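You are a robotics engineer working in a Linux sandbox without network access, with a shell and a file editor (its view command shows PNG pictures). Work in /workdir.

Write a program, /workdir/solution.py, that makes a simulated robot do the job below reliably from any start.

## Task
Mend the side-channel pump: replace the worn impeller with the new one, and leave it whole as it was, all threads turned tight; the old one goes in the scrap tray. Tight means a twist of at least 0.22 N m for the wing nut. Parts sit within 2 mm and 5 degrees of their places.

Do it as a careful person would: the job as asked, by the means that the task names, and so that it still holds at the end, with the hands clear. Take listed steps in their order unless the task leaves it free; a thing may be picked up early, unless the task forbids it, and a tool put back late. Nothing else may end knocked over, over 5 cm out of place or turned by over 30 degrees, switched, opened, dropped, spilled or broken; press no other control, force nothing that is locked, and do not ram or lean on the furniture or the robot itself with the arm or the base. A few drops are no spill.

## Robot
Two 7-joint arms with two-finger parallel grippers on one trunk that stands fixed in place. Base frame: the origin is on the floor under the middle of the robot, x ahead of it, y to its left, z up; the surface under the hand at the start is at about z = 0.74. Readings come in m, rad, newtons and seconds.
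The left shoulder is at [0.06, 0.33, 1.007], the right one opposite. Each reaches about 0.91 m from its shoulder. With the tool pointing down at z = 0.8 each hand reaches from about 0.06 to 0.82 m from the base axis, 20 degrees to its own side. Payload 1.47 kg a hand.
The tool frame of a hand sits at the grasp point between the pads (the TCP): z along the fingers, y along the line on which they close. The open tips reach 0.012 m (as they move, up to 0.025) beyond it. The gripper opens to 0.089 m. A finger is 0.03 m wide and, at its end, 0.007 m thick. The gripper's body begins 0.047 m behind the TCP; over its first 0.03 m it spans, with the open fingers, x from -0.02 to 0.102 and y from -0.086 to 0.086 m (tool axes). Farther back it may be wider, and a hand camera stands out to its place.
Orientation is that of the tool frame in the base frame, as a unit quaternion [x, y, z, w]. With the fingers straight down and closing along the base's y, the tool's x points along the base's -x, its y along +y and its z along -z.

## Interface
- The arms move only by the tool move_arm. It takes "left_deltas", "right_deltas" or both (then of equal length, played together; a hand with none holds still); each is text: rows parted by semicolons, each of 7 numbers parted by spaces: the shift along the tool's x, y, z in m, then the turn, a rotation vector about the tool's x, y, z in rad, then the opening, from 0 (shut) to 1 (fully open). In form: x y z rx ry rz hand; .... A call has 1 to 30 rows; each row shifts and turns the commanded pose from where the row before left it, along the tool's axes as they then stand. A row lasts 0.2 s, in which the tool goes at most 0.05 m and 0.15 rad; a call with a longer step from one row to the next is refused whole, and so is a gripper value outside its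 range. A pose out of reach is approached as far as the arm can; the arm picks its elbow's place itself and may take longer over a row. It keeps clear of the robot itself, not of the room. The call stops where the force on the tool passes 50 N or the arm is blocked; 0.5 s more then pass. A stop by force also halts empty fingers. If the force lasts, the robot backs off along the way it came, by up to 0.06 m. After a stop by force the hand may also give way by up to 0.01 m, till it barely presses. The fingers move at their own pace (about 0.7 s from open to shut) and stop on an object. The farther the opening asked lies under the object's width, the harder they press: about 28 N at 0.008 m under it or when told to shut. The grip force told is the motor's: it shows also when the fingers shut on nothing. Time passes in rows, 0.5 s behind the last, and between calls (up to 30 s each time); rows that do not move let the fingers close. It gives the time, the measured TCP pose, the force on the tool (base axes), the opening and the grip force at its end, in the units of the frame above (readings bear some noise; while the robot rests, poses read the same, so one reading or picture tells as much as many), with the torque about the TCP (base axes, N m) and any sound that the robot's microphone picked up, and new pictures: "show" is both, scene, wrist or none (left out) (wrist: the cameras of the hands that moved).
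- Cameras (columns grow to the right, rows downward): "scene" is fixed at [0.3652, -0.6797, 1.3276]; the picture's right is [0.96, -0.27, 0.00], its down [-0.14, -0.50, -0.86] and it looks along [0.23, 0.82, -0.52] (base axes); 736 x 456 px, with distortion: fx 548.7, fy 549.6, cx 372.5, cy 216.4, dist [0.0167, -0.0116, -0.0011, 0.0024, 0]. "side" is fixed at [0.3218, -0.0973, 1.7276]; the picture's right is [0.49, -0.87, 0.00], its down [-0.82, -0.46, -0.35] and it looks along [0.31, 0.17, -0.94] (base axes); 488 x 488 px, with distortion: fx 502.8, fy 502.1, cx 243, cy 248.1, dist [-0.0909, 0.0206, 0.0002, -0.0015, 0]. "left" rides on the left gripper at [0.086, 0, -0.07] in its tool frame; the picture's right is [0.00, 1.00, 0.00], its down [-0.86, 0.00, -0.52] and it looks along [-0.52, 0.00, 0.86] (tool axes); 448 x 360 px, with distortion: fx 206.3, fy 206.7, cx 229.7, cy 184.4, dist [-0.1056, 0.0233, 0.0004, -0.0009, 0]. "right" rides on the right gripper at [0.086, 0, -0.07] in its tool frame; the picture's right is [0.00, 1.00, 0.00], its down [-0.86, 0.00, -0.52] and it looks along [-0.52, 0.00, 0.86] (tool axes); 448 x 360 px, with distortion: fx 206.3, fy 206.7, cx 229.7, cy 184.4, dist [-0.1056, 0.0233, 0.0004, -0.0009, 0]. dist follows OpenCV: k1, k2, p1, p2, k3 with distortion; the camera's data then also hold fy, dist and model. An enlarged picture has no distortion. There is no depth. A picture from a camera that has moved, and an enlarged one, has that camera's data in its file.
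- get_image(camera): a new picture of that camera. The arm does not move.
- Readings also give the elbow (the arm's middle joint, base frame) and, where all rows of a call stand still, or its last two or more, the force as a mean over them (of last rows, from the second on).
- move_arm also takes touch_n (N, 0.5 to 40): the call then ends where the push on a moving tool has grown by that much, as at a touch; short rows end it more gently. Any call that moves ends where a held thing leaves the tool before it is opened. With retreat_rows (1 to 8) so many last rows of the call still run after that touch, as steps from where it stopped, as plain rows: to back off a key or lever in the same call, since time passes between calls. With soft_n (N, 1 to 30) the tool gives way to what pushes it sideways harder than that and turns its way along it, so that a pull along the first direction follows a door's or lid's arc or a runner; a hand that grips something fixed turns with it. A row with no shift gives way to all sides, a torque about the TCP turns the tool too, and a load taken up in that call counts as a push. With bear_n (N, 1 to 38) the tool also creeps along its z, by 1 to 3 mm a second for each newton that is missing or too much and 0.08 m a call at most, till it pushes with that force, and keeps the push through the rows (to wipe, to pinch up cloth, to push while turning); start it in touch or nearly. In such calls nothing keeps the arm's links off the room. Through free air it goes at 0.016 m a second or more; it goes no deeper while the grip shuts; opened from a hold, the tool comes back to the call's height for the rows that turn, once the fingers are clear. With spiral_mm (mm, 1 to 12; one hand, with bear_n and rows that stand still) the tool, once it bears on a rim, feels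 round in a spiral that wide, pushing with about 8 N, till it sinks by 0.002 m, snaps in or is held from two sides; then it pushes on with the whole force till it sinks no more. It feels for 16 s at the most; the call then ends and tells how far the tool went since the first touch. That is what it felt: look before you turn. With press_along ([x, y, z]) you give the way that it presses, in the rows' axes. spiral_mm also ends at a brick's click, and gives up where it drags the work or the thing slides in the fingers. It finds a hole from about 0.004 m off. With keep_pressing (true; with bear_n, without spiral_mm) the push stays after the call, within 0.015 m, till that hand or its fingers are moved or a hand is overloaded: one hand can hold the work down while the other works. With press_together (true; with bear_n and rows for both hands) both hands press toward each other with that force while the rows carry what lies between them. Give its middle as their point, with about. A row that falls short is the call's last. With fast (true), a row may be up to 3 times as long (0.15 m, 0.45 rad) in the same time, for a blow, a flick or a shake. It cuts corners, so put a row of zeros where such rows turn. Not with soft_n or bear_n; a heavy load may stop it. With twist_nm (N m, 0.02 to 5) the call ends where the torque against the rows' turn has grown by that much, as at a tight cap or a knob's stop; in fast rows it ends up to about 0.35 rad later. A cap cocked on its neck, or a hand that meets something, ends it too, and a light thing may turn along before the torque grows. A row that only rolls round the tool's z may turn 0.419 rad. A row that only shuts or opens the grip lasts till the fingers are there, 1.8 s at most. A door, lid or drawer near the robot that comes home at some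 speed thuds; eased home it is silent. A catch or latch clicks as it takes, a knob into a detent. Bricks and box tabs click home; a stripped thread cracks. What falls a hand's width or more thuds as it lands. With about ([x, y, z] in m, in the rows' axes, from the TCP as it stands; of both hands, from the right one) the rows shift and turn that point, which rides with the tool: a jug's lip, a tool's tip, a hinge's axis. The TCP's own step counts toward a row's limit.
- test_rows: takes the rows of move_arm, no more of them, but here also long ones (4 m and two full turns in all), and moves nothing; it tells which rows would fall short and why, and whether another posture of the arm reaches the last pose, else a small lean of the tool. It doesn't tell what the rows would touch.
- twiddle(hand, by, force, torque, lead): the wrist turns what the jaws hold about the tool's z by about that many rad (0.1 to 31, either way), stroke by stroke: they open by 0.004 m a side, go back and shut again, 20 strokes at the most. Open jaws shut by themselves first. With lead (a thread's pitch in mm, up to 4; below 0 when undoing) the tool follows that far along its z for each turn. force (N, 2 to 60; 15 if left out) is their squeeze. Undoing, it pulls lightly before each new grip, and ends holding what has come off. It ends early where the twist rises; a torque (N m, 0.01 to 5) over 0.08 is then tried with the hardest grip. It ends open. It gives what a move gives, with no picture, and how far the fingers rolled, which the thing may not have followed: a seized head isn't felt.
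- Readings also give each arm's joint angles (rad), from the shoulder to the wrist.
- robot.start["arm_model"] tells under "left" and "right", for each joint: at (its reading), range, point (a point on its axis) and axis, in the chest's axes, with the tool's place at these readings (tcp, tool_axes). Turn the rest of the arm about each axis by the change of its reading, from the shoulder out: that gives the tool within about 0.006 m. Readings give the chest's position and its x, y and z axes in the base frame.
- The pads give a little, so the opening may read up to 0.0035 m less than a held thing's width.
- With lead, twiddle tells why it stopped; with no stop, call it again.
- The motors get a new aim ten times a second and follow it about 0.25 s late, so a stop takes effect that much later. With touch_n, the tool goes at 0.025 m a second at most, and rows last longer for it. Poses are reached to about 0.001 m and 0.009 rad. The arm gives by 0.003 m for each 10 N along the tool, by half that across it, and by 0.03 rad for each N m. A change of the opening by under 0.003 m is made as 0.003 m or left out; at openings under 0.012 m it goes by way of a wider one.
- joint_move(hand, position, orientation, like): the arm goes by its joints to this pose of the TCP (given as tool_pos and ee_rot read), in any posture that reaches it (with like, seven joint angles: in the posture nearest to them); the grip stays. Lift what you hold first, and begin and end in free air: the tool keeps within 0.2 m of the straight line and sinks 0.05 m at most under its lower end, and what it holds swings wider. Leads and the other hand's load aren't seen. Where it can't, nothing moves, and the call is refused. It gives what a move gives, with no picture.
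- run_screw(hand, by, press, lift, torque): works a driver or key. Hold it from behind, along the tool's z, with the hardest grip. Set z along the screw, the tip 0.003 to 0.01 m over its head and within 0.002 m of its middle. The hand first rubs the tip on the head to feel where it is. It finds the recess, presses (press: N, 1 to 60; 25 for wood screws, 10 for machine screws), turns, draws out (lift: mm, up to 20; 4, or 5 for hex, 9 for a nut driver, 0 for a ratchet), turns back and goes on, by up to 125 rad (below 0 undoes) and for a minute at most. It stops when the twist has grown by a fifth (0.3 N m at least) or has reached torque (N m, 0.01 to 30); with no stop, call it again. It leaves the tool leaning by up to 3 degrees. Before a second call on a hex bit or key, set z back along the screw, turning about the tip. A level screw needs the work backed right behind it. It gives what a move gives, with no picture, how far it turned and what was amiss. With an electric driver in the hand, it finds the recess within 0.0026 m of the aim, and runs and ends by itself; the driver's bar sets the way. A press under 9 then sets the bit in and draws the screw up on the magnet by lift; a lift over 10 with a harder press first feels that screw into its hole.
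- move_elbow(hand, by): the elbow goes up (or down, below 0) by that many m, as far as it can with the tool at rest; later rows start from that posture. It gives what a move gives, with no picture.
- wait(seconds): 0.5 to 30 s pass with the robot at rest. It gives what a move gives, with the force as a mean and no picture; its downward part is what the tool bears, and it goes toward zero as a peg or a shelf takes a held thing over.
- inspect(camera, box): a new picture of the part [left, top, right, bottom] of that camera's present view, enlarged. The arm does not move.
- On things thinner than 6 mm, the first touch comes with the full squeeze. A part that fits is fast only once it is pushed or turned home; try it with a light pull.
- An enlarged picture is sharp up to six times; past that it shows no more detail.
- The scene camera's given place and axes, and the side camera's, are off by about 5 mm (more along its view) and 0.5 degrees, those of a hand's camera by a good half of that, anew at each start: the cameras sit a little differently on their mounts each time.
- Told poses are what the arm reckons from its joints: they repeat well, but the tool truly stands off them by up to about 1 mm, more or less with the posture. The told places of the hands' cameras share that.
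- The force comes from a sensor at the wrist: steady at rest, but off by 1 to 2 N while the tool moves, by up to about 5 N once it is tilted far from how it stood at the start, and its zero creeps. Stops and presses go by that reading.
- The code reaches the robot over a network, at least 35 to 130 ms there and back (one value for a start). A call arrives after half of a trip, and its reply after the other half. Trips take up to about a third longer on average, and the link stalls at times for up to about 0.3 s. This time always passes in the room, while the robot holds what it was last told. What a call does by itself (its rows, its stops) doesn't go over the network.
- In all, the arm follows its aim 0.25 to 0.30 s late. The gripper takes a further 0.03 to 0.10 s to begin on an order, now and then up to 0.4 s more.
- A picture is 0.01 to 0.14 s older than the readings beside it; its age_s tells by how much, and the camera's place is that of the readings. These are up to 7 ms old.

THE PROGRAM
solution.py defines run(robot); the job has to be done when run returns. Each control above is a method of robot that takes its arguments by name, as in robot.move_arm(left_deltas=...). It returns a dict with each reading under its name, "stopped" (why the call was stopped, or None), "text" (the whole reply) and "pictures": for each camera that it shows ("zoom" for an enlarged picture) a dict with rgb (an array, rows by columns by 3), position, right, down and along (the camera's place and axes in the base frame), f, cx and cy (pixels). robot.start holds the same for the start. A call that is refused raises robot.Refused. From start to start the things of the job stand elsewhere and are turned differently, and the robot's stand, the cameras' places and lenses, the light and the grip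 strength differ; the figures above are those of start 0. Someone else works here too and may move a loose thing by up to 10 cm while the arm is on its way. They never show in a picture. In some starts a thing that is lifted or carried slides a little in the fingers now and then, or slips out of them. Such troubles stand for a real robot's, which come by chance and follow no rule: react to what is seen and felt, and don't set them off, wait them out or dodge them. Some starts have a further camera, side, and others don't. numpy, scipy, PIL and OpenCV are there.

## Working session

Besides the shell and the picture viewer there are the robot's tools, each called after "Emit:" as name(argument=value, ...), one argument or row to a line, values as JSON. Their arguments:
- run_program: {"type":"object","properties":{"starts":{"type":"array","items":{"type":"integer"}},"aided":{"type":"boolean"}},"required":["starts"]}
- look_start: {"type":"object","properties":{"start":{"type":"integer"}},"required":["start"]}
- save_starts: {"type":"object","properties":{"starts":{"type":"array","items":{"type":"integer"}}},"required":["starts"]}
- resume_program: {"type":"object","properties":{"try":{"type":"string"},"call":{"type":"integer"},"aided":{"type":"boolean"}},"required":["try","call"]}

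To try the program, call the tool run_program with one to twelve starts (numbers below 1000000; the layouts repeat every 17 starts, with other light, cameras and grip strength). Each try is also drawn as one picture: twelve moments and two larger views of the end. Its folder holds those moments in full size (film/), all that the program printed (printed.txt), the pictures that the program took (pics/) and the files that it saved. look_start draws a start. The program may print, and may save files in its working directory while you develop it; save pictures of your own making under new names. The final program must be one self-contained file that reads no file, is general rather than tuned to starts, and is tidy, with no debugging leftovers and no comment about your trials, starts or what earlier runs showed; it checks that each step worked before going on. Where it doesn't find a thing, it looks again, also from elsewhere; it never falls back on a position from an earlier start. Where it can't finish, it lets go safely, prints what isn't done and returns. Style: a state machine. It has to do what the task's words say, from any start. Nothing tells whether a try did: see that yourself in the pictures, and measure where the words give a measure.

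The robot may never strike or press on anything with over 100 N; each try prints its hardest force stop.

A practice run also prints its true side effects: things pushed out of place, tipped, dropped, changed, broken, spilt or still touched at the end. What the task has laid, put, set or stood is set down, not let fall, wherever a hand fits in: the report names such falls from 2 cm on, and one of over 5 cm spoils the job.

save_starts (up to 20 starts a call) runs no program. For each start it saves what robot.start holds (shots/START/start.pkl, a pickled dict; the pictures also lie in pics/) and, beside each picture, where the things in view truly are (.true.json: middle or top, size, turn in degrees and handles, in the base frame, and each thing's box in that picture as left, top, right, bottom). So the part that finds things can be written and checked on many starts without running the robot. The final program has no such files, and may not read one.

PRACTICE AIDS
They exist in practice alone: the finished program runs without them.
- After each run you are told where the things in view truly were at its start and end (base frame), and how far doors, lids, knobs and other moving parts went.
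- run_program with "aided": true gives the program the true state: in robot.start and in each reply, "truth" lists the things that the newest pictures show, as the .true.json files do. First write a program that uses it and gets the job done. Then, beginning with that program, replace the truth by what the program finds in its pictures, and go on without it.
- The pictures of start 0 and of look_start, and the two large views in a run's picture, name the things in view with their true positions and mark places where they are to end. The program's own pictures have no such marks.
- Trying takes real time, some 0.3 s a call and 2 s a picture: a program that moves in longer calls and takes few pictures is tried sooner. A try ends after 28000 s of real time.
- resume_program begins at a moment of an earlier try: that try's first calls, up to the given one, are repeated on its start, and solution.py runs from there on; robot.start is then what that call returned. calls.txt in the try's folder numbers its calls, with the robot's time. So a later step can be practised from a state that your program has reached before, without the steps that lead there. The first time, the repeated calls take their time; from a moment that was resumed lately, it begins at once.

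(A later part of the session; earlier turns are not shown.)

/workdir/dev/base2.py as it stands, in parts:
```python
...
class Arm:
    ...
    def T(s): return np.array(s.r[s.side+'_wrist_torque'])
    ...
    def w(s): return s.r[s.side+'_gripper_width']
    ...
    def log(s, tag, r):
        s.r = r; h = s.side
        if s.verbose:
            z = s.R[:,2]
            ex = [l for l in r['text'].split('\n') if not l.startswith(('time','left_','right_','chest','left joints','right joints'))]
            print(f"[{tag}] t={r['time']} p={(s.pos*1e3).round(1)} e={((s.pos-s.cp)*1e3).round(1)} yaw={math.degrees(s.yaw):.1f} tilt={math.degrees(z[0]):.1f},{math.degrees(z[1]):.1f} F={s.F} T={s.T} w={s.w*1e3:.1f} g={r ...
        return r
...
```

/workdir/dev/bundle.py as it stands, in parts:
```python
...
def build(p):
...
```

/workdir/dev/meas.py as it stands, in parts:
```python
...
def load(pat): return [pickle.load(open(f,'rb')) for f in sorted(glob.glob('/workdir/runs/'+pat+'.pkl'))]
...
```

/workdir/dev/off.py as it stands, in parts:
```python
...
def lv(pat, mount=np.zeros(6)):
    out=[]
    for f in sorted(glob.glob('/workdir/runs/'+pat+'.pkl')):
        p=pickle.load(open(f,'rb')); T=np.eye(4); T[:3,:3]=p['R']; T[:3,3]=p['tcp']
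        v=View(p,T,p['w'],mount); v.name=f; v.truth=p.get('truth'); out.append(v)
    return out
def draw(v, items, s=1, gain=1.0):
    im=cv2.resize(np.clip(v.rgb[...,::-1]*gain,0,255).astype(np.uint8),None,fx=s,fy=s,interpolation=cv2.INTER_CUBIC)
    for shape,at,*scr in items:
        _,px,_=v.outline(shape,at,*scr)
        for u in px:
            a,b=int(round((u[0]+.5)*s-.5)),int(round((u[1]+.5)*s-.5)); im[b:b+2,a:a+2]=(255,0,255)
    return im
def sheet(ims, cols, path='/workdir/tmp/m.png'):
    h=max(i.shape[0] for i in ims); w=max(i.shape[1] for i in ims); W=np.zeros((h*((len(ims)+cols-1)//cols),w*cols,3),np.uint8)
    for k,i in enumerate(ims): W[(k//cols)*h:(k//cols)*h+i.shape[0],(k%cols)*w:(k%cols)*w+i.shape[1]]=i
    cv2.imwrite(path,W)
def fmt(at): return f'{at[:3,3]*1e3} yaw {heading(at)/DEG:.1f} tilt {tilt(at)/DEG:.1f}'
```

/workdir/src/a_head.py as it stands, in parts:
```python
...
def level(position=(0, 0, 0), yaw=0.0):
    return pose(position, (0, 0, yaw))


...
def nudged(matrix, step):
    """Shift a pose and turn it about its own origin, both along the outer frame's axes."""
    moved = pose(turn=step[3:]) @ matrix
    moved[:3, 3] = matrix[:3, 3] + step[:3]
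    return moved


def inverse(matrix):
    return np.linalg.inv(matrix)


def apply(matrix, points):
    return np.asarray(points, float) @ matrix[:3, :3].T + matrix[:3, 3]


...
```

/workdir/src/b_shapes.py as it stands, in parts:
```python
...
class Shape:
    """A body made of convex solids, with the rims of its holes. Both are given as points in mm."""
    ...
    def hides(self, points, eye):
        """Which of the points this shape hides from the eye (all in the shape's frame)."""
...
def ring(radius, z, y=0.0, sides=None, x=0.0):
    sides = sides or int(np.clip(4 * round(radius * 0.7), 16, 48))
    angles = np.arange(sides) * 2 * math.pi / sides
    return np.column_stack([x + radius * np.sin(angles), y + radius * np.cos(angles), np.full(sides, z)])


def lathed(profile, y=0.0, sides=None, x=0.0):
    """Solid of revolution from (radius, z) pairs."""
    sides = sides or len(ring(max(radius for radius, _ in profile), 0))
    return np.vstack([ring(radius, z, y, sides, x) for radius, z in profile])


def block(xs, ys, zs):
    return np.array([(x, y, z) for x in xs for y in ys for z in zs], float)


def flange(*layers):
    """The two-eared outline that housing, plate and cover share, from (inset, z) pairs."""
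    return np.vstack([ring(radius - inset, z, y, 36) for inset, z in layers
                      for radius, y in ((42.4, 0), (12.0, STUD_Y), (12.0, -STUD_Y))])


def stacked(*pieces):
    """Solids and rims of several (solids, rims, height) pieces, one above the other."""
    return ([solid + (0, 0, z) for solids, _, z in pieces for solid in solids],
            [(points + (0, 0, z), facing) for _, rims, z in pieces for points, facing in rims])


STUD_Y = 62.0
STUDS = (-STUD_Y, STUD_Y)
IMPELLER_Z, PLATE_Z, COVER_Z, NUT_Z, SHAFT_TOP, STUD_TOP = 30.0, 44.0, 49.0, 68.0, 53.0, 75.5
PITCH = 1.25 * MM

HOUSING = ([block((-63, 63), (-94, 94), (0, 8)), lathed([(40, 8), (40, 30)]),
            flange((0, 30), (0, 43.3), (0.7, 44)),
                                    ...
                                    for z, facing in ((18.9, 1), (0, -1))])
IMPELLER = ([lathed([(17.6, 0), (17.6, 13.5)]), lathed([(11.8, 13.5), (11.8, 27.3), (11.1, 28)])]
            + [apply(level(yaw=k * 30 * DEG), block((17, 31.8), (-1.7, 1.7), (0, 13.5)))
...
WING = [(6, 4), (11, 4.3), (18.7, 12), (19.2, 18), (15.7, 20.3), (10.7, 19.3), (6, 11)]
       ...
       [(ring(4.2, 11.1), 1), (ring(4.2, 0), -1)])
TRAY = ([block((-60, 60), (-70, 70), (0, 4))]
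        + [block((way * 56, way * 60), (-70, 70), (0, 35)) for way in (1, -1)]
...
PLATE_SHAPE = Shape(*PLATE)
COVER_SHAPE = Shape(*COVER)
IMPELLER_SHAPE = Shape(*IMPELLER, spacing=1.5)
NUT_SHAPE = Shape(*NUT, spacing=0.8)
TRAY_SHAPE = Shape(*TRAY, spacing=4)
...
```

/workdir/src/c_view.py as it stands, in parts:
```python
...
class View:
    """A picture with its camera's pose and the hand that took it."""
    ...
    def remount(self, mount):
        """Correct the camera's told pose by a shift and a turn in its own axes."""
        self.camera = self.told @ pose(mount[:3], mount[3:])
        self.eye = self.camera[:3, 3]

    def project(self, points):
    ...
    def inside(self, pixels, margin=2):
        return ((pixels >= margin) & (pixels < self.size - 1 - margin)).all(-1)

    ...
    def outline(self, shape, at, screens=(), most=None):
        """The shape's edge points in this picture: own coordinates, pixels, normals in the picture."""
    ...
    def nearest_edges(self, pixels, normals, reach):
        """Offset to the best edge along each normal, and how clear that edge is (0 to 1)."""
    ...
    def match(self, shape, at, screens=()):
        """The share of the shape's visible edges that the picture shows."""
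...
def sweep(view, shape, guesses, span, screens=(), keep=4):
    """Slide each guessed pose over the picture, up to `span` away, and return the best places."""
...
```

```bash
cd /workdir; python - <<'E'
s=open('src/b_shapes.py').read()
a=s.index('def flange('); b=s.index('def stacked(')
s=s[:a]+'''def flange(bottom, top):
    """The two-eared outline that housing, plate and cover share."""
    return np.vstack([ring(radius, z, y, 36) for z in (bottom, top)
                      for radius, y in ((43, 0), (13, STUD_Y), (13, -STUD_Y))])


'''+s[b:]
a=s.index('HOUSING = ('); b=s.index('IMPELLER = (')
s=s[:a]+'''HOUSING = ([block((-63.4, 63.4), (-93.2, 93.2), (0, 10.7)), lathed([(41, 11), (41, 31.5)]), flange(31.5, 44),
            lathed([(11, -61), (11, -30)])[:, [2, 0, 1]] + (0, 0, 23.3),
            lathed([(11.8, -72), (11.8, -61)])[:, [2, 0, 1]] + (0, 0, 23.3)]
           + [lathed([(4, 44), (4, STUD_TOP - 1.2), (2.8, STUD_TOP)], y) for y in STUDS],
           [(ring(32.8, 44), 1)])
SHAFT = [lathed([(5.8, 30), (5.8, 50.7), (3.75, SHAFT_TOP)], sides=6)], []
PORT = np.array([(r * math.cos(a * DEG), r * math.sin(a * DEG), 5.2)
                 for r, way in ((24, 1), (31, -1)) for a in range(-28 * way, 29 * way, 8 * way)])
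PLATE = ([flange(0, 5.2), lathed([(21, 5.2), (21, 17), (19.6, 18.4)])],
         [(ring(13, 18.4), 1), (PORT, 1), (PORT * (-1, 1, 1), 1), (ring(13, 0), -1)]
         + [(ring(4.9, z, y), facing) for y in STUDS for z, facing in ((5.2, 1), (0, -1))])
COVER = ([flange(0, 7.6), lathed([(33, 7.6), (33, 17.5)]), lathed([(18, 17.5), (18, 37.1), (17.1, 38)])]
         + [lathed([(10.9, 7.6), (10.9, 18.3), (10.2, 19)], y) for y in STUDS],
         [(ring(11.8, 38), 1)]
         + [(ring(4.8, z, y), facing) for y in STUDS for z, facing in ((19, 1), (0, -1))])
'''+s[b:]
s=s.replace("68.0, 53.0, 75.5","68.0, 53.0, 75.8")
open('src/b_shapes.py','w').write(s)
E
cat > dev/bundle2.py <<'E'
import sys; sys.path.insert(0,'/workdir/dev')
from off import *
from scipy.spatial import cKDTree
def bundle(P0,build,groups,mount,mprior,zprior,reaches=(4,3,2.5,2,1.5,1.5)):
    p=dict(P0); keys=list(p); ats=[g[1] for g in groups]; ats0=[a.copy() for a in ats]; m0=mount.copy()
    V=[(i,v) for i,g in enumerate(groups) for v in g[0]]
    def outl(S):
        o=[]
        for i,v in V: v.remount(mount); o.append(v.outline(S,ats[i]))
        return o
    for reach in reaches:
        S=build(p); base=outl(S); res=[];W=[]
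        for (k,v),(pts,px,n) in zip(V,base):
            off,cl=v.nearest_edges(px,n,reach); res.append(-off); W.append(np.sqrt(cl))
        res=np.concatenate(res); W=np.concatenate(W); J=[]
        for key in keys:
            e=0.01; S2=build({**p,key:p[key]+e}); col=[]
            for (pts,px,n),(pts2,px2,n2) in zip(base,outl(S2)):
                d,i=cKDTree(pts2).query(pts); c=((px2[i]-px)*n).sum(1)/e; c[d>0.04e-3]=0; col.append(c)
            J.append(np.concatenate(col))
        N=6*len(ats)+6
        for j in range(N):
            e=1e-5; st=np.zeros(N); st[j]=e; col=[]
            for (k,v),(pts,px,n) in zip(V,base):
                v.remount(mount+st[-6:]); col.append(((v.project(apply(nudged(ats[k],st[6*k:6*k+6]),pts))-px)*n).sum(1)/e*1e-3)
            J.append(np.concatenate(col))
        J=np.array(J).T
        prior=np.array([2.0]*len(keys)+[20,20,zprior,5,5,200]*len(ats)+list(mprior)); cur=np.array([p[k]-P0[k] for k in keys]+sum([[0,0,(a[2,3]-b[2,3])*1e3,0,0,0] for a,b in zip(ats,ats0)],[])+list((mount-m0)*1e3))
        x=np.zeros(J.shape[1])
        for _ in range(12):
            r=res+J@x; w=W*0.5/np.sqrt(1+(r/(0.3*reach))**2)/(0.3*reach)
            A=np.vstack([J*w[:,None],np.diag(1/prior)]); b=-np.concatenate([res*w,cur/prior]); x=np.linalg.lstsq(A,b,rcond=None)[0]
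        sd=np.sqrt(np.diag(np.linalg.inv(A.T@A)))
        for k,d in zip(keys,x): p[k]+=d
        for i in range(len(ats)): ats[i]=nudged(ats[i],x[len(keys)+6*i:len(keys)+6*i+6]*1e-3)
        mount=mount+x[-6:]*1e-3
    print('med',np.median(np.abs(r[W>.7])).round(3),[fmt(a) for a in ats],mount*1e3,flush=True)
    print({k:(round(float(p[k]),2),round(float(s),2)) for k,s in zip(keys,sd)})
    S=build(p); outl(S); return [draw(v,[(S,ats[i])],1,1.4) for i,v in V]
def imp(p):
    globals().update({'q_'+k:v for k,v in p.items()})
    return Shape([lathed([(q_disc,0),(q_disc,q_dz)],sides=48),lathed([(q_hub,q_dz),(q_hub,28-q_hc),(q_hub-q_hc,28)],sides=32)]+[apply(level(yaw=k*30*DEG),block((16,q_tip),(-q_t,q_t),(0,q_vz))) for k in range(12)],[(ring(q_hex,28,sides=6),1)],1.0)
def nut(p):
    globals().update({'q_'+k:v for k,v in p.items()})
    W=[(q_ax,q_az),(q_bx,q_bz),(q_cx,q_cz),(q_dx,q_dz),(q_ex,q_ez),(q_fx,q_fz),(q_gx,q_gz)]
    return Shape([lathed([(q_r0,0),(q_r1,q_z1),(q_r2,q_z2)],sides=24)]+[np.array([(w*x,y,z) for x,z in W for y in (-q_t,q_t)]) for w in (1,-1)],[(ring(q_bore,q_z2),1)],0.6)
if __name__=='__main__':
    ims=[]
    vs=lv('007_start0/new_*'); best=None
    for v in vs[:1]:
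        t0=time.time(); c=sweep(v,IMPELLER_SHAPE,[level((.596,-.044,.74),a*DEG) for a in range(0,60,6)],0.02); print('sweep',time.time()-t0,[fmt(a) for a in c])
    c=[fit(vs,IMPELLER_SHAPE,a,STANDING,mount=np.zeros(6),reaches=(14,8,5,3)) for a in (c[0],c[0]@level(yaw=30*DEG))]
    for a,m in c:
        for v in vs: v.remount(m)
        print(fmt(a),m*1e3,[round(v.match(IMPELLER_SHAPE,a),2) for v in vs])
    a,m=max(c,key=lambda c:[v.remount(c[1]) or v.match(IMPELLER_SHAPE,c[0]) for v in vs][0])
    ims+=bundle(dict(disc=17.6,dz=13.5,hub=11.8,hc=.7,tip=31.8,t=1.7,vz=13.5,hex=6.1),imp,[(vs,a)],m,[3,3,3,7,7,7],.3)
    mount=np.array([1.15,-1.26,0.78,-0.28,5.25,-5.72])*1e-3
    vs=lv('007_start0/worn_870_*',mount)
    ims+=bundle(dict(disc=17.6,dz=13.5,hub=11.8,hc=.7,tip=31,t=1.7,vz=13.5,hex=6.1),imp,[(vs,level((.61864,.15137,.7683)))],mount,[.01]*6,.3)
    vs=lv('007_start0/nut_820_*',mount); print(vs[0].tool[:3,3],[ (t['centre'],t['yaw'],t['tilt']) for t in vs[0].truth if t['name']=='wing nut'])
    c=sweep(vs[0],NUT_SHAPE,[level((*vs[0].tool[:2,3],.7385),a*DEG) for a in range(0,180,12)],0.02); a=fit(vs,NUT_SHAPE,c[0],STANDING); print(fmt(a))
    P=dict(r0=8.3,r1=8.3,z1=9.4,r2=6.3,z2=11.2,t=2,bore=4.2)
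    for k,(x,z) in zip('abcdefg',WING): P[k+'x']=x; P[k+'z']=z
    ims+=bundle(P,nut,[(vs,a)],mount,[.01]*6,.3)
    sheet(ims,4)
E
export OMP_NUM_THREADS=1; time python dev/bundle2.py
```

```text
sweep 0.0470890998840332 ['[598.2  -48.54 740.  ] yaw 12.0 tilt 0.0', '[598.2  -48.54 740.  ] yaw 42.0 tilt 0.0', '[598.23 -47.64 740.  ] yaw 6.0 tilt 0.0', '[598.2  -48.54 740.  ] yaw 36.0 tilt 0.0']
[598.31 -48.23 740.  ] yaw 9.7 tilt 0.0 [-0.24  0.32  2.06  2.97  1.13  0.63] [0.78, 0.37, 0.31, 0.34]
[598.31 -48.22 740.  ] yaw 39.7 tilt 0.0 [-0.15  0.15  2.01  2.15  0.65  0.26] [0.77, 0.38, 0.31, 0.35]
med 0.286 ['[598.44 -48.2  740.  ] yaw 9.5 tilt 0.2'] [-1.03 -1.41  0.74 -6.15  6.02  3.02]
{'disc': (17.74, 0.05), 'dz': (13.5, 0.07), 'hub': (12.18, 0.03), 'hc': (0.84, 0.03), 'tip': (32.12, 0.07), 't': (1.57, 0.01), 'vz': (13.47, 0.04), 'hex': (5.93, 0.04)}
med 0.263 ['[618.77 151.19 769.26] yaw 0.4 tilt 0.2'] [ 1.19 -1.26  0.78 -0.28  5.26 -5.72]
{'disc': (17.87, 0.03), 'dz': (12.96, 0.08), 'hub': (12.02, 0.02), 'hc': (0.81, 0.03), 'tip': (31.57, 0.02), 't': (1.53, 0.01), 'vz': (13.24, 0.04), 'hex': (6.6, 0.04)}
[0.47 0.03 0.82] [([0.429, 0.203, 0.747], -171.0, 119), ([0.47, 0.029, 0.75], 90.0, 0)]
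[468.47  29.82 738.43] yaw 89.0 tilt 0.0
med 0.467 ['[468.73  29.88 738.37] yaw 90.2 tilt 0.4'] [ 1.14 -1.26  0.78 -0.28  5.25 -5.72]
{'r0': (8.36, 0.03), 'r1': (8.51, 0.01), 'z1': (9.3, 0.1), 'r2': (6.91, 0.02), 'z2': (10.59, 0.1), 't': (2.02, 0.01), 'bore': (4.26, 0.02), 'ax': (6.5, 1.74), 'az': (2.8, 0.57), 'bx': (11.1, 0.33), 'bz': (3.86, 0.32), 'cx': (19.05, 0.05), 'cz': (11.82, 0.15), 'dx': (19.37, 0.03), 'dz': (17.84, 0.11), 'ex': (15.81, 0.03), 'ez': (20.88, 0.11), 'fx': (10.96, 0.03), 'fz': (19.24, 0.11), 'gx': (6.05, 0.03), 'gz': (10.83, 0.11)}
real	0m10.999s
user	0m10.626s
sys	0m0.206s
```

View /workdir/tmp/m.png

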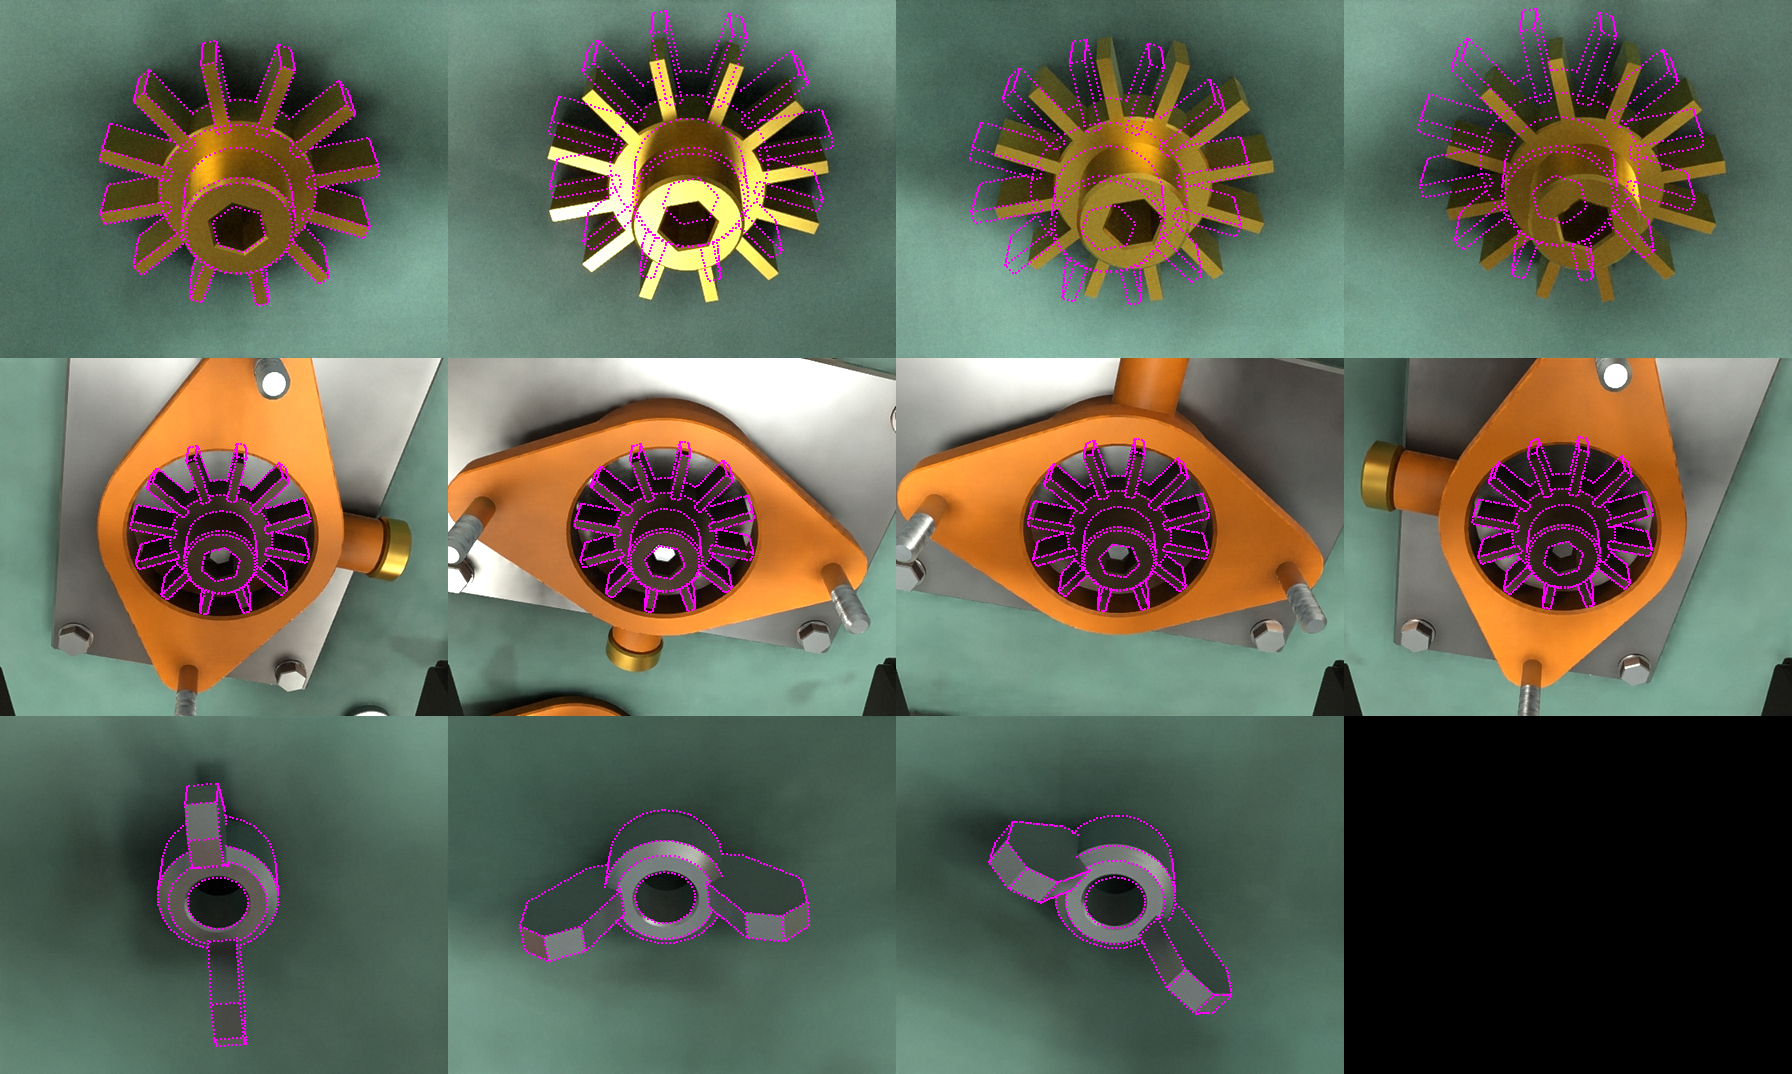

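```bash
cd /workdir; python - <<'E'
s=open('src/b_shapes.py').read()
a=s.index('IMPELLER = ('); b=s.index('TRAY = (')
s=s[:a]+'''IMPELLER = ([lathed([(17.8, 0), (17.8, 13.4)]), lathed([(12.05, 13.4), (12.05, 27.2), (11.2, 28)])]
            + [apply(level(yaw=k * 30 * DEG), block((17, 31.9), (-1.55, 1.55), (0, 13.4)))
               for k in range(12)],
            [(ring(6.1, 28, sides=6), 1), (ring(6.1, 0, sides=6), -1)])
WING = [(6.5, 3), (11.1, 3.9), (19, 11.8), (19.4, 17.8), (15.8, 20.8), (11, 19.2), (6, 10.8)]
NUT = ([lathed([(8.45, 0), (8.45, 9.3), (6.9, 10.7)])]
       + [np.array([(way * x, y, z) for x, z in WING for y in (-2, 2)]) for way in (1, -1)],
       [(ring(4.25, 10.7), 1), (ring(4.25, 0), -1)])
'''+s[b:]
open('src/b_shapes.py','w').write(s)
E
cat > dev/col.py <<'E'
import sys; sys.path.insert(0,'/workdir/dev')
from off import *
import json
from scipy.spatial.transform import Rotation as Rot
def chroma(rgb):
    l=np.log(cv2.GaussianBlur(rgb.astype(np.float32),(0,0),0.8)+5); return l[...,[0,2]]-l[...,1:2]
def inner(shape): return np.vstack([s.mean(0)+0.6*(s-s.mean(0)) for s in shape.solids])
def med(v,shape,at):
    P=apply(at,inner(shape)); h=v.gripper[0].hides(apply(inverse(v.tool),P),apply(inverse(v.tool),v.eye)); px=v.project(P[~h]); px=np.round(px[v.inside(px)]).astype(int)
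    if len(px)<10: return None
    return np.median(chroma(v.rgb)[px[:,1],px[:,0]],0), np.median(v.rgb[px[:,1],px[:,0]].mean(1))
for s in sorted(int(d) for d in os.listdir('shots')):
    st=pickle.load(open(f'shots/{s}/start.pkl','rb')); T={}
    for f in glob.glob(f'shots/{s}/pics/*.true.json'):
        for t in json.load(open(f))['things']:
            if 'centre' in t: T[t['name']]=t
    for side in ('left','right'):
        tool=np.eye(4); tool[:3,:3]=Rot.from_quat(st[side+'_ee_rot']).as_matrix(); tool[:3,3]=st[side+'_tool_pos']
        v=View(st['pictures'][side],tool,0.089,np.zeros(6)); c=chroma(v.rgb); b=np.median(c[60:160,100:350].reshape(-1,2),0)
        out=f'{s:6d} {side[0]} bench {b} {np.median(v.rgb[60:160,100:350]):.0f}'
        for n,sh,z in (('pump cover',COVER_SHAPE,.789),('new impeller',IMPELLER_SHAPE,.74),('scrap tray',TRAY_SHAPE,.74)):
            if n in T:
                m=med(v,sh,level((*T[n]['centre'][:2],z),(T[n]['yaw']+90)*DEG)); 
                if m: out+=f' {n[:3]} {m[0]} {m[1]:.0f}'
        if s<12 or s>1000: print(out)
mount=np.array([1.15,-1.26,0.78,-0.28,5.25,-5.72])*1e-3
for pat,sh,at in (('006_start0/plate_870_*',PLATE_SHAPE,level((.6186,.1514,.7823))),('006_start0/cover_880_*',COVER_SHAPE,level((.6186,.1514,.7873))),('007_start0/worn_870_*',IMPELLER_SHAPE,level((.6186,.1514,.769))),('007_start0/nut_820_*',NUT_SHAPE,level((.4687,.0299,.7384),90*DEG)),('007_start0/new_*',IMPELLER_SHAPE,level((.596,-.044,.74)))):
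    print(pat,[med(v,sh,at) for v in lv(pat,mount)])
E
python dev/col.py | sed 's/array//g;s/dtype=float32//g;s/np.float64//g'
```

```text
     0 l bench [-0.25 -0.11] 90 pum [ 0.55 -1.  ] 76 new [ 0.19 -0.97] 66 scr [ 1.22 -0.21] 30
     0 r bench [-0.27 -0.1 ] 89 pum [ 0.56 -1.14] 71 new [ 0.19 -0.99] 57 scr [ 1.13 -0.16] 31
     1 l bench [-0.29 -0.06] 94 pum [ 0.52 -1.05] 78 new [ 0.16 -0.91] 63
     1 r bench [-0.25 -0.06] 104 pum [ 0.57 -1.07] 76 new [ 0.2  -0.93] 66
     2 l bench [-0.29 -0.05] 102 pum [ 0.49 -0.96] 82 new [ 0.2  -0.94] 69 scr [ 1.1  -0.12] 35
     2 r bench [-0.34 -0.04] 124 pum [ 0.44 -0.95] 81 new [ 0.13 -0.84] 78 scr [ 0.96 -0.1 ] 60
     3 l bench [-0.33 -0.03] 100 pum [ 0.49 -0.98] 73 new [ 0.16 -0.86] 74 scr [ 1.14 -0.09] 34
     3 r bench [-0.29 -0.09] 115 pum [ 0.53 -1.04] 78 new [ 0.15 -0.8 ] 108 scr [ 1.   -0.13] 67
     4 l bench [-0.31 -0.03] 109 pum [ 0.45 -0.9 ] 96 new [ 0.12 -0.79] 80 scr [ 0.92 -0.07] 45
     4 r bench [-0.26 -0.05] 112 pum [ 0.53 -1.08] 94 new [ 0.2  -0.89] 80 scr [ 1.06 -0.11] 46
     5 l bench [-0.26 -0.12] 129 pum [ 0.52 -1.07] 99 new [ 0.18 -0.95] 84 scr [ 1.12 -0.22] 49
     5 r bench [-0.24 -0.12] 120 pum [ 0.54 -1.11] 94 new [ 0.21 -0.95] 90 scr [ 0.99 -0.17] 77
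     6 l bench [-0.33 -0.01] 95 pum [ 0.49 -0.92] 82 new [ 0.13 -0.87] 66 scr [ 1.02 -0.08] 31
     6 r bench [-0.26 -0.03] 105 pum [ 0.58 -1.02] 73 new [ 0.2  -0.89] 72 scr [ 1.06 -0.08] 44
     7 l bench [-0.26 -0.11] 86 pum [ 0.54 -1.03] 66 new [ 0.21 -0.99] 51 scr [ 1.16 -0.22] 26
     7 r bench [-0.21 -0.08] 94 pum [ 0.6  -1.06] 76 new [ 0.24 -0.92] 66 scr [ 1.08 -0.13] 60
     8 l bench [-0.26 -0.03] 107 pum [ 0.54 -0.98] 69
     8 r bench [-0.22  0.  ] 98 pum [ 0.59 -0.98] 82 new [ 0.22 -0.77] 76 scr [ 1.01 -0.02] 62
     9 l bench [-0.32 -0.03] 95 pum [ 0.51 -0.92] 73 new [-0.12 -0.04] 16 scr [ 1.16 -0.11] 35
     9 r bench [-0.29 -0.04] 87 pum [ 0.57 -1.  ] 52 new [ 0.21 -0.92] 60 scr [ 1.12 -0.09] 34
    10 l bench [-0.28 -0.07] 98 pum [ 0.52 -1.01] 76 new [ 0.16 -0.9 ] 70 scr [ 1.13 -0.16] 37
    10 r bench [-0.26 -0.07] 102 pum [ 0.55 -1.05] 72 new [ 0.19 -0.88] 78 scr [ 1.04 -0.11] 59
    11 l bench [-0.25 -0.02] 119 pum [ 0.54 -0.99] 97 new [ 0.2  -0.86] 79
    11 r bench [-0.22 -0.04] 116 pum [ 0.46 -0.5 ] 69 new [ 0.23 -0.88] 63
  1001 l bench [-0.21 -0.08] 81 pum [ 0.63 -1.05] 67 scr [ 1.24 -0.18] 30
  1001 r bench [-0.26 -0.05] 97 pum [ 0.6  -1.05] 53 new [ 0.21 -0.91] 60 scr [ 1.1 -0.1] 37
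  1002 l bench [-0.21 -0.13] 100 pum [ 0.6  -1.07] 85 new [ 0.24 -0.88] 84 scr [ 1.18 -0.21] 41
  1002 r bench [-0.26 -0.11] 95 pum [ 0.52 -0.76] 53 new [ 0.2  -0.89] 76 scr [ 1.02 -0.15] 60
 50003 l bench [-0.28  0.02] 110 pum [ 0.51 -0.83] 94 new [ 0.13 -0.6 ] 41
 50003 r bench [-0.28  0.03] 120 pum [ 0.35 -0.44] 45 new [ 0.17 -0.75] 81
 50004 l bench [-0.23 -0.1 ] 100 pum [ 0.56 -0.99] 73 new [ 0.23 -0.87] 60
 50004 r bench [-0.24 -0.06] 104 pum [ 0.54 -0.98] 88 new [ 0.22 -0.91] 71
777777 l bench [-0.24 -0.05] 86 pum [ 0.56 -0.94] 74 new [ 0.19 -0.81] 50
777777 r bench [-0.22 -0.07] 106 pum [ 0.59 -1.05] 75 new [ 0.23 -0.92] 74
999998 l bench [-0.3  0. ] 104 pum [ 0.51 -0.91] 85 new [ 0.17 -0.83] 78 scr [ 1.01 -0.05] 38
999998 r bench [-0.32 -0.03] 101 pum [ 0.44 -0.69] 67 new [ 0.13 -0.84] 59 scr [ 1.05 -0.08] 52
006_start0/plate_870_* [(([ 0.02, -0.07], ), (86.5)), (([-0.01, -0.03], ), (123.83333333333334)), (([-0.03, -0.03], ), (92.0)), (([ 0.01, -0.04], ), (72.0))]
006_start0/cover_880_* [(([ 0.59, -0.75], ), (62.83333333333333)), (([ 0.56, -0.76], ), (65.0)), (([ 0.62, -1.07], ), (59.333333333333336)), (([ 0.63, -1.03], ), (57.0))]
007_start0/worn_870_* [(([ 0.22, -0.27], ), (26.666666666666668)), (([ 0.2 , -0.26], ), (27.0)), (([ 0.23, -0.31], ), (25.0)), (([ 0.25, -0.32], ), (23.0))]
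007_start0/nut_820_* [(([-0.03, -0.07], ), (58.16666666666667)), (([-0.08, -0.08], ), (42.83333333333333)), (([-0.08, -0.06], ), (44.33333333333333))]
007_start0/new_* [(([ 0.26, -1.04], ), (53.83333333333333)), (([ 0.11, -0.76], ), (62.83333333333333)), (([ 0.18, -1.01], ), (69.83333333333334)), (([ 0.26, -1.06], ), (48.666666666666664))]
```

```bash
cd /workdir; cat runs/*/printed.txt | grep -o "\['.*" | sed 's/[0-9.-]\+/N/g' | sort | uniq -c | sort -rn | cut -c1-330 | head -20; sed -n 1,200p runs/008_start10/solution.py | tail -n +98 | head -90; grep -n -i -B3 -A2 "pull" runs/008_start10/printed.txt | cut -c1-220 | tail -50
```

```text
      3 ['left hand out of reach, approached as far as the arm can: row N (row N: joint N at its end (N is at the shoulder); short by N m and N rad)', "left joints allow a turn about the tool's z of: [N, N]"]
      2 ['left hand out of reach, approached as far as the arm can: row N']
      2 ['fingers rolled: N', 'strokes: N']
      1 ['stopped in row N (left hand): the held thing left the tool; the commanded pose is now the measured one']
      1 ['fingers rolled: N', 'strokes: N', 'stopped: the grip shut on nothing']

def tr(L, name, tag=''):
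    L.snap(); print(tag, 'tool', (L.pos*1e3).round(1), 'w', L.w, end=''); show(L.last, name)
def settle(L, p, R=None, n=3):
    p = np.array(p)
    L.go(p, R)
    for i in range(n):
        e = L.pos - p
        if np.linalg.norm(e[:2]) < 0.0003 and abs(e[2]) < 0.0006: break
        L.cp = L.cp + 0.7*e; L.go(p)
def unscrew(L, N, park):
    L.jmove([N[0],N[1],0.88], PI/2); L.jaw(0.05)
    L.go([N[0],N[1],0.8455], step=0.02)
    L.verbose = True; L.jaw(0)
    for i in range(4): L.roll(-0.1, -0.00002, step=0.05)
    L.roll(-PI+0.4, -0.0006); L.verbose = False
    for k in range(1,20):
        L.jaw(0.05); L.roll(PI); L.cp = L.cp + 0.7*(L.pos-L.cp)
        L.go([N[0],N[1],0.808+0.025+0.002+k*0.000625], down(PI/2))
        L.jaw(0); L.roll(-PI, -0.000625)
        if k >= 9:
            z = L.pos[2]; L.up(0.003, hold=2); print('pull', k+1, L.F, (L.pos[2]-z)*1e3, L.w)
            if L.F[2] > -1.5: break
            L.up(-0.003)
    L.verbose = True
    L.up(0.02); tr(L, 'wing nut'); L.verbose = False
    L.zoom(L.pos-[0,0,0.02], 0.025, 'heldnut%d'%(N[1]*1000))
    L.go([*park, 0.865]); L.go([*park, 0.775]); tr(L, 'wing nut'); L.go([*park, 0.76], step=0.002, touch_n=3); tr(L, 'wing nut'); L.jaw(0.05); L.up(0.1)
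def move(L, name, a, za, b, zb, w, hi=0.87):
    L.go([*a, 0.88], down(D(15)), w=w); settle(L, [*a, za+0.01]); L.go([*a, za], step=0.005); L.jaw(0); tr(L, name, 'grip')
    L.go([*a, hi], step=0.02); tr(L, name, 'lift'); L.go([*b, hi]); tr(L, name, 'moved')
    if zb > 0.8:
        settle(L, [*b, zb+0.035]); L.zoom([*b, zb-0.02], 0.07, 'in_'+name)
    else: L.go([*b, zb+0.008])
    L.verbose = True; L.go([*b, zb-0.004], step=0.002, touch_n=6); L.verbose = False; tr(L, name, 'down'); L.jaw(w); L.go([*b, 0.88])
def run(robot):
    L = Arm(robot, 'left')
    P = np.array([0.6192, 0.151])
    L.jmove([0.55, 0.15, 0.95], D(15))
    unscrew(L, P+[0,-0.062], (0.47, 0.03))
    unscrew(L, P+[0,0.062], (0.38, 0.03))
    L.jmove([0.55, 0.15, 0.9], D(15))
    move(L, 'pump cover', P, 0.835, (0.46,0.17), 0.786, 0.06)
    move(L, 'port plate', P, 0.815, (0.5,0.35), 0.771, 0.066)
    move(L, 'worn impeller', P, 0.8105, (0.38,0.3), 0.7805, 0.05)
    move(L, 'worn impeller', (0.38,0.3), 0.7805, P, 0.8105, 0.05)
    move(L, 'port plate', (0.5,0.35), 0.771, P, 0.815, 0.066)
    move(L, 'pump cover', (0.46,0.17), 0.786, P, 0.835, 0.06)
    L.jmove([0.47,0.03,0.82], -PI/2); L.jaw(0.05); settle(L, [0.47,0.03,0.767]); L.jaw(0); L.go([0.47,0.03,0.865]); N = P+[0,-0.062]
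    L.go([*N, 0.865]); settle(L, [*N, 0.848]); tr(L, 'wing nut'); L.zoom(L.pos-[0,0,0.02], 0.025, 'overstud')
8-[roll] t=11.2 p=[620.2  89.  845.1] e=[ 1.   0.  -0.5] yaw=106.9 tilt=0.4,-0.0 F=[ 4.2 -1.6  0. ] T=[ 0.04 -0.05 -0.03] w=4.0 g=25.6 j7=-0.873 
9-[roll] t=12.2 p=[620.2  89.  845.1] e=[ 1.   0.  -0.5] yaw=112.6 tilt=0.3,-0.1 F=[ 4.  -1.6  0.2] T=[ 0.09 -0.06 -0.02] w=4.0 g=25.3 j7=-0.78 
10-[roll] t=14.2 p=[620.3  87.9 845.8] e=[ 1.1 -1.1 -0.4] yaw=-90.4 tilt=0.3,-0.0 F=[ 4.6 -2.9  0.1] T=[-0.01 -0.1  -0.03] w=4.0 g=25.9 j7=1.751 
11:pull 10 [ 4.32 -2.82 -4.27] 0.0 0.0168
12:pull 11 [ 5.07 -3.87 -2.82] 0.0 0.0168
13:pull 12 [-0.26 -0.12 -0.2 ] 1.8999999999999018 0.0168
14-[go] t=107.5 p=[619.   90.  865.6] e=[-0.2  1.   0.1] yaw=-90.0 tilt=-0.1,0.2 F=[-0.6 -0.2 -0.4] T=[ 0.03 -0.09 -0.01] w=16.8 g=27.8 j7=1.789 
15- tool [619.   90.  865.6] w 0.0168   TRUE wing nut [([0.62, 0.212, 0.818], -90.0, 0), ([0.619, 0.09, 0.848], -92.0, 0)]
--
21-[roll] t=125.4 p=[620.1 213.1 845.3] e=[ 0.9  0.1 -0.3] yaw=106.9 tilt=0.2,0.0 F=[2.5 0.5 0.2] T=[ 0.   -0.11 -0.03] w=4.0 g=25.7 j7=-1.075 
22-[roll] t=126.4 p=[620.  213.1 845.3] e=[ 0.8  0.1 -0.3] yaw=113.0 tilt=0.2,0.1 F=[2.8 0.4 0.1] T=[ 0.02 -0.08 -0.01] w=4.0 g=26.7 j7=-0.974 
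23-[roll] t=128.3 p=[620.2 211.8 845.8] e=[ 1.  -1.2 -0.4] yaw=-90.2 tilt=0.3,-0.0 F=[ 4.4 -2.   0. ] T=[ 0.01 -0.1  -0.01] w=4.0 g=25.9 j7=1.59 
24:pull 10 [ 7.81 -2.07 -4.9 ] 0.0 0.0168
25:pull 11 [ 5.9  -3.06 -4.86] 0.0 0.0168
26:pull 12 [-0.25 -0.07 -0.04] 2.6000000000000467 0.0168
27-[go] t=220.6 p=[619.  213.4 865.1] e=[-0.2  0.4 -0.4] yaw=-90.2 tilt=-0.2,0.1 F=[-0.2 -0.1  0. ] T=[ 0.01 -0.03  0.01] w=16.8 g=27.4 j7=1.639 
28- tool [619.  213.4 865.1] w 0.0168   TRUE wing nut [([0.619, 0.214, 0.848], -92.0, 0), ([0.47, 0.031, 0.75], -92.0, 0)]
```

```bash
cd /workdir; tail -n +98 runs/009_start10/solution.py; cut -c1-260 runs/009_start10/printed.txt | head -40; head -20 runs/009_start10/calls.txt | cut -c1-200
```

```text
def tr(L, name, tag=''):
    L.snap(); print(tag, 'tool', (L.pos*1e3).round(1), 'F', L.F, 'Tz', L.T[2], 'w', L.w, [(t['centre'][2], t['yaw'], t['tilt']) for t in truth(L.last, name) if t['centre'][0]>0.6])
def run(robot):
    L = Arm(robot, 'left'); L.grip = 0; N = np.array([0.620, 0.0885])
    L.go([*N, 0.846], down(-PI/2))
    L.go([*N, 0.836], step=0.001, touch_n=3); tr(L, 'wing nut', 'touch'); L.verbose=False
    L.up(-0.001, hold=2); tr(L, 'wing nut', 'press')
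    L.roll(PI, 0.000625); tr(L, 'wing nut', 'turn 1')
    L.up(0.004, hold=2); tr(L, 'wing nut', 'pull'); L.up(-0.004)
    z0 = L.pos[2]
    for k in range(1, 16):
        L.jaw(0.05); L.roll(-PI); L.cp = L.cp + 0.7*(L.pos-L.cp)
        wing = k >= 9
        L.go([*N, max(0.835, z0-k*0.000625) + (0.0103 if wing else 0)], down(-PI/2))
        L.jaw(0)
        if k < 10:
            L.roll(PI, 0.000625, twist_nm=0.15); tr(L, 'wing nut', f'turn {k+1}')
            if L.r['stopped']: print(L.r['stopped']); break
        else:
            done = False
            for j in range(6):
                L.roll(PI/6, 0.0001, step=0.05, twist_nm=0.12); print(k+1, j, 'yaw %.1f'%math.degrees(L.yaw), L.T, L.w, L.r['stopped'])
                if L.r['stopped']: done = True; break
            if done: break
    tr(L, 'wing nut', 'seated'); L.verbose = True
    for j in range(14):
        L.rows([[0,0,0,0,0,0.03,0],[0]*7,[0]*7]); 
        if abs(L.T[2]) > 0.6: break
    tr(L, 'wing nut', 'tight'); L.jaw(0.05);  tr(L, 'wing nut', 'open')
[go] t=363.6 p=[620.1  88.9 846.5] e=[0.1 0.4 0.5] yaw=-90.2 tilt=0.1,0.1 F=[-0.4 -0.2  0. ] T=[ 0.03 -0.07  0.  ] w=16.8 g=27.9 j7=1.796 
[go] t=365.6 p=[620.4  88.4 842.1] e=[ 0.4 -0.1  6.1] yaw=-90.2 tilt=0.1,0.1 F=[ 0.  -0.6  0.6] T=[ 0.02 -0.07  0.01] w=16.8 g=28.0 j7=1.794 ["stopped in row 7 (left hand): the force on the tool changed by as much as was asked; the commanded pose now lies on t
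touch tool [620.4  88.4 842.1] F [ 0.  -0.6  0.6] Tz 0.01 w 0.0168 [(0.825, -92.0, 0)]
press tool [620.4  88.4 842.1] F [ 1.21 -2.05  1.79] Tz 0.03 w 0.0168 [(0.825, -92.0, 0)]
turn 1 tool [620.6  88.7 841.5] F [ 1.5 -2.5  2.2] Tz 0.04 w 0.0168 [(0.824, 88.0, 0)]
pull tool [620.6  88.7 841.6] F [ 5.13 -4.06 -3.99] Tz 0.04 w 0.0168 [(0.824, 88.0, 0)]
turn 2 tool [620.5  88.1 840.1] F [ 2.4 -1.8  0.2] Tz 0.04 w 0.0168 [(0.824, -92.0, 0)]
turn 3 tool [620.6  88.7 839.5] F [2.5 1.  0.3] Tz 0.04 w 0.0168 [(0.823, 88.0, 0)]
turn 4 tool [620.6  88.  839. ] F [ 0.8 -1.5  1.4] Tz 0.0 w 0.0168 [(0.822, -92.0, 0)]
turn 5 tool [620.5  88.7 837.9] F [2.9 0.2 0.5] Tz 0.04 w 0.0168 [(0.822, 88.0, 0)]
turn 6 tool [620.4  88.7 837.3] F [ 2.6 -2.   0.2] Tz 0.05 w 0.0168 [(0.821, -92.0, 0)]
turn 7 tool [620.7  88.4 837. ] F [2.5 0.7 0.4] Tz 0.04 w 0.0168 [(0.821, 88.0, 0)]
turn 8 tool [620.4  88.4 835.8] F [2.9 1.  0.3] Tz 0.06 w 0.0168 [(0.82, -92.0, 0)]
turn 9 tool [620.5  88.9 836. ] F [2.  0.3 0.3] Tz -0.01 w 0.0168 [(0.819, 88.0, 0)]
turn 10 tool [620.5  88.2 845.2] F [ 2.4 -1.8  0.5] Tz 0.05 w 0.004 [(0.819, -90.0, 0)]
11 0 yaw -119.3 [ 0.   -0.05  0.04] 0.004 None
11 1 yaw -149.7 [ 0.01 -0.03  0.05] 0.004 None
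11 2 yaw -179.5 [ 0.   -0.02  0.03] 0.004 None
11 3 yaw 150.1 [0.07 0.01 0.04] 0.004 None
11 4 yaw 120.3 [ 0.08 -0.08  0.04] 0.004 None
11 5 yaw 90.2 [ 0.09 -0.14  0.05] 0.004 None
12 0 yaw -107.8 [-0.04 -0.07 -0.06] 0.004 stopped in row 7 (left hand): the torque grew by the amount asked; the commanded pose is now the measured one
seated tool [620.4  88.4 845.3] F [0.  0.  0.3] Tz -0.06 w 0.004 [(0.818, 72.0, 0)]
[rows] t=471.9 p=[620.4  88.4 845.3] e=[0. 0. 0.] yaw=-109.0 tilt=0.2,-0.3 F=[-0.15  0.05  0.33] T=[-0.08 -0.02  0.11] w=4.0 g=26.0 j7=1.51 
[rows] t=473.0 p=[620.4  88.4 845.3] e=[0. 0. 0.] yaw=-110.7 tilt=0.2,-0.3 F=[-0.33 -0.13  0.33] T=[ 0.05 -0.09  0.09] w=4.0 g=25.9 j7=1.482 
[rows] t=474.2 p=[620.4  88.4 845.3] e=[0. 0. 0.] yaw=-112.3 tilt=0.2,-0.3 F=[-0.36 -0.23  0.4 ] T=[ 0.03 -0.05  0.11] w=4.0 g=26.0 j7=1.456 
[rows] t=475.4 p=[620.4  88.4 845.3] e=[0. 0. 0.] yaw=-113.9 tilt=0.2,-0.4 F=[-0.37 -0.2   0.43] T=[-0.03 -0.03  0.13] w=4.0 g=26.2 j7=1.431 
[rows] t=476.6 p=[620.4  88.4 845.3] e=[0. 0. 0.] yaw=-115.7 tilt=0.2,-0.3 F=[-0.28 -0.01  0.36] T=[-0.03 -0.04  0.14] w=4.0 g=25.6 j7=1.401 
[rows] t=477.8 p=[620.4  88.4 845.3] e=[0. 0. 0.] yaw=-117.5 tilt=0.2,-0.3 F=[-0.13  0.18  0.41] T=[-0.19  0.08  0.19] w=4.0 g=26.2 j7=1.374 
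[rows] t=479.0 p=[620.4  88.4 845.3] e=[0. 0. 0.] yaw=-119.2 tilt=0.2,-0.3 F=[-0.21  0.    0.44] T=[-0.11  0.02  0.27] w=4.0 g=25.4 j7=1.346 
[rows] t=480.2 p=[620.4  88.5 845.2] e=[ 0.   0.1 -0.1] yaw=-120.9 tilt=0.1,-0.4 F=[-0.39 -0.24  0.36] T=[ 0.18 -0.18  0.15] w=4.0 g=26.1 j7=1.318 
[rows] t=481.3 p=[620.4  88.5 845.2] e=[ 0.   0.1 -0.1] yaw=-122.3 tilt=0.1,-0.4 F=[-0.47 -0.42  0.41] T=[-0.28  0.11  0.25] w=4.0 g=25.4 j7=1.295 
[rows] t=482.5 p=[620.4  88.5 845.2] e=[ 0.   0.1 -0.1] yaw=-123.9 tilt=-0.0,-0.4 F=[-0.38 -0.61  0.56] T=[-0.01 -0.02  0.17] w=4.0 g=25.7 j7=1.269 
[rows] t=483.7 p=[620.4  88.5 845.2] e=[ 0.   0.1 -0.1] yaw=-125.7 tilt=0.1,-0.4 F=[-0.4  -0.27  0.51] T=[-0.1   0.06  0.23] w=4.0 g=26.4 j7=1.241 
[rows] t=484.9 p=[620.4  88.5 845.2] e=[ 0.   0.1 -0.1] yaw=-127.4 tilt=0.1,-0.5 F=[-0.11  0.05  0.53] T=[-0.16  0.13  0.28] w=4.0 g=25.7 j7=1.213 
[rows] t=486.1 p=[620.4  88.5 845.2] e=[ 0.   0.1 -0.1] yaw=-129.1 tilt=0.0,-0.4 F=[-0.08 -0.02  0.5 ] T=[-0.2   0.15  0.33] w=4.4 g=25.9 j7=1.187 
[rows] t=487.3 p=[620.4  88.5 845.2] e=[ 0.   0.1 -0.1] yaw=-130.7 tilt=0.0,-0.4 F=[-0.38 -0.23  0.51] T=[ 0.1  -0.1   0.26] w=4.4 g=26.0 j7=1.161 
tight tool [620.4  88.5 845.2] F [-0.38 -0.23  0.51] Tz 0.26 w 0.0044 [(0.818, 50.0, 0)]
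[jaw] t=488.5 p=[620.3  88.3 845.2] e=[-0.1 -0.1 -0.1] yaw=-131.5 tilt=0.1,-0.3 F=[-0.2  -0.06  0.3 ] T=[-0.02 -0.03  0.01] w=49.7 g=0.0 j7=1.147 
open tool [620.3  88.3 845.2] F [-0.2  -0.06  0.3 ] Tz 0.01 w 0.0497 [(0.818, 50.0, 0)]
1 2.2 s joint_move
2 4.5 s joint_move
3 5.7 s move_arm
4 6.7 s move_arm
5 8.3 s move_arm
6 9.3 s move_arm
7 10.3 s move_arm
8 11.2 s move_arm
9 12.2 s move_arm
10 14.2 s move_arm
11 15.8 s move_arm
12 18.0 s move_arm
13 18.8 s move_arm
14 20.0 s move_arm
15 22.2 s move_arm
16 23.8 s move_arm
17 26.2 s move_arm
18 27.0 s move_arm
19 28.1 s move_arm
20 30.3 s move_arm
```

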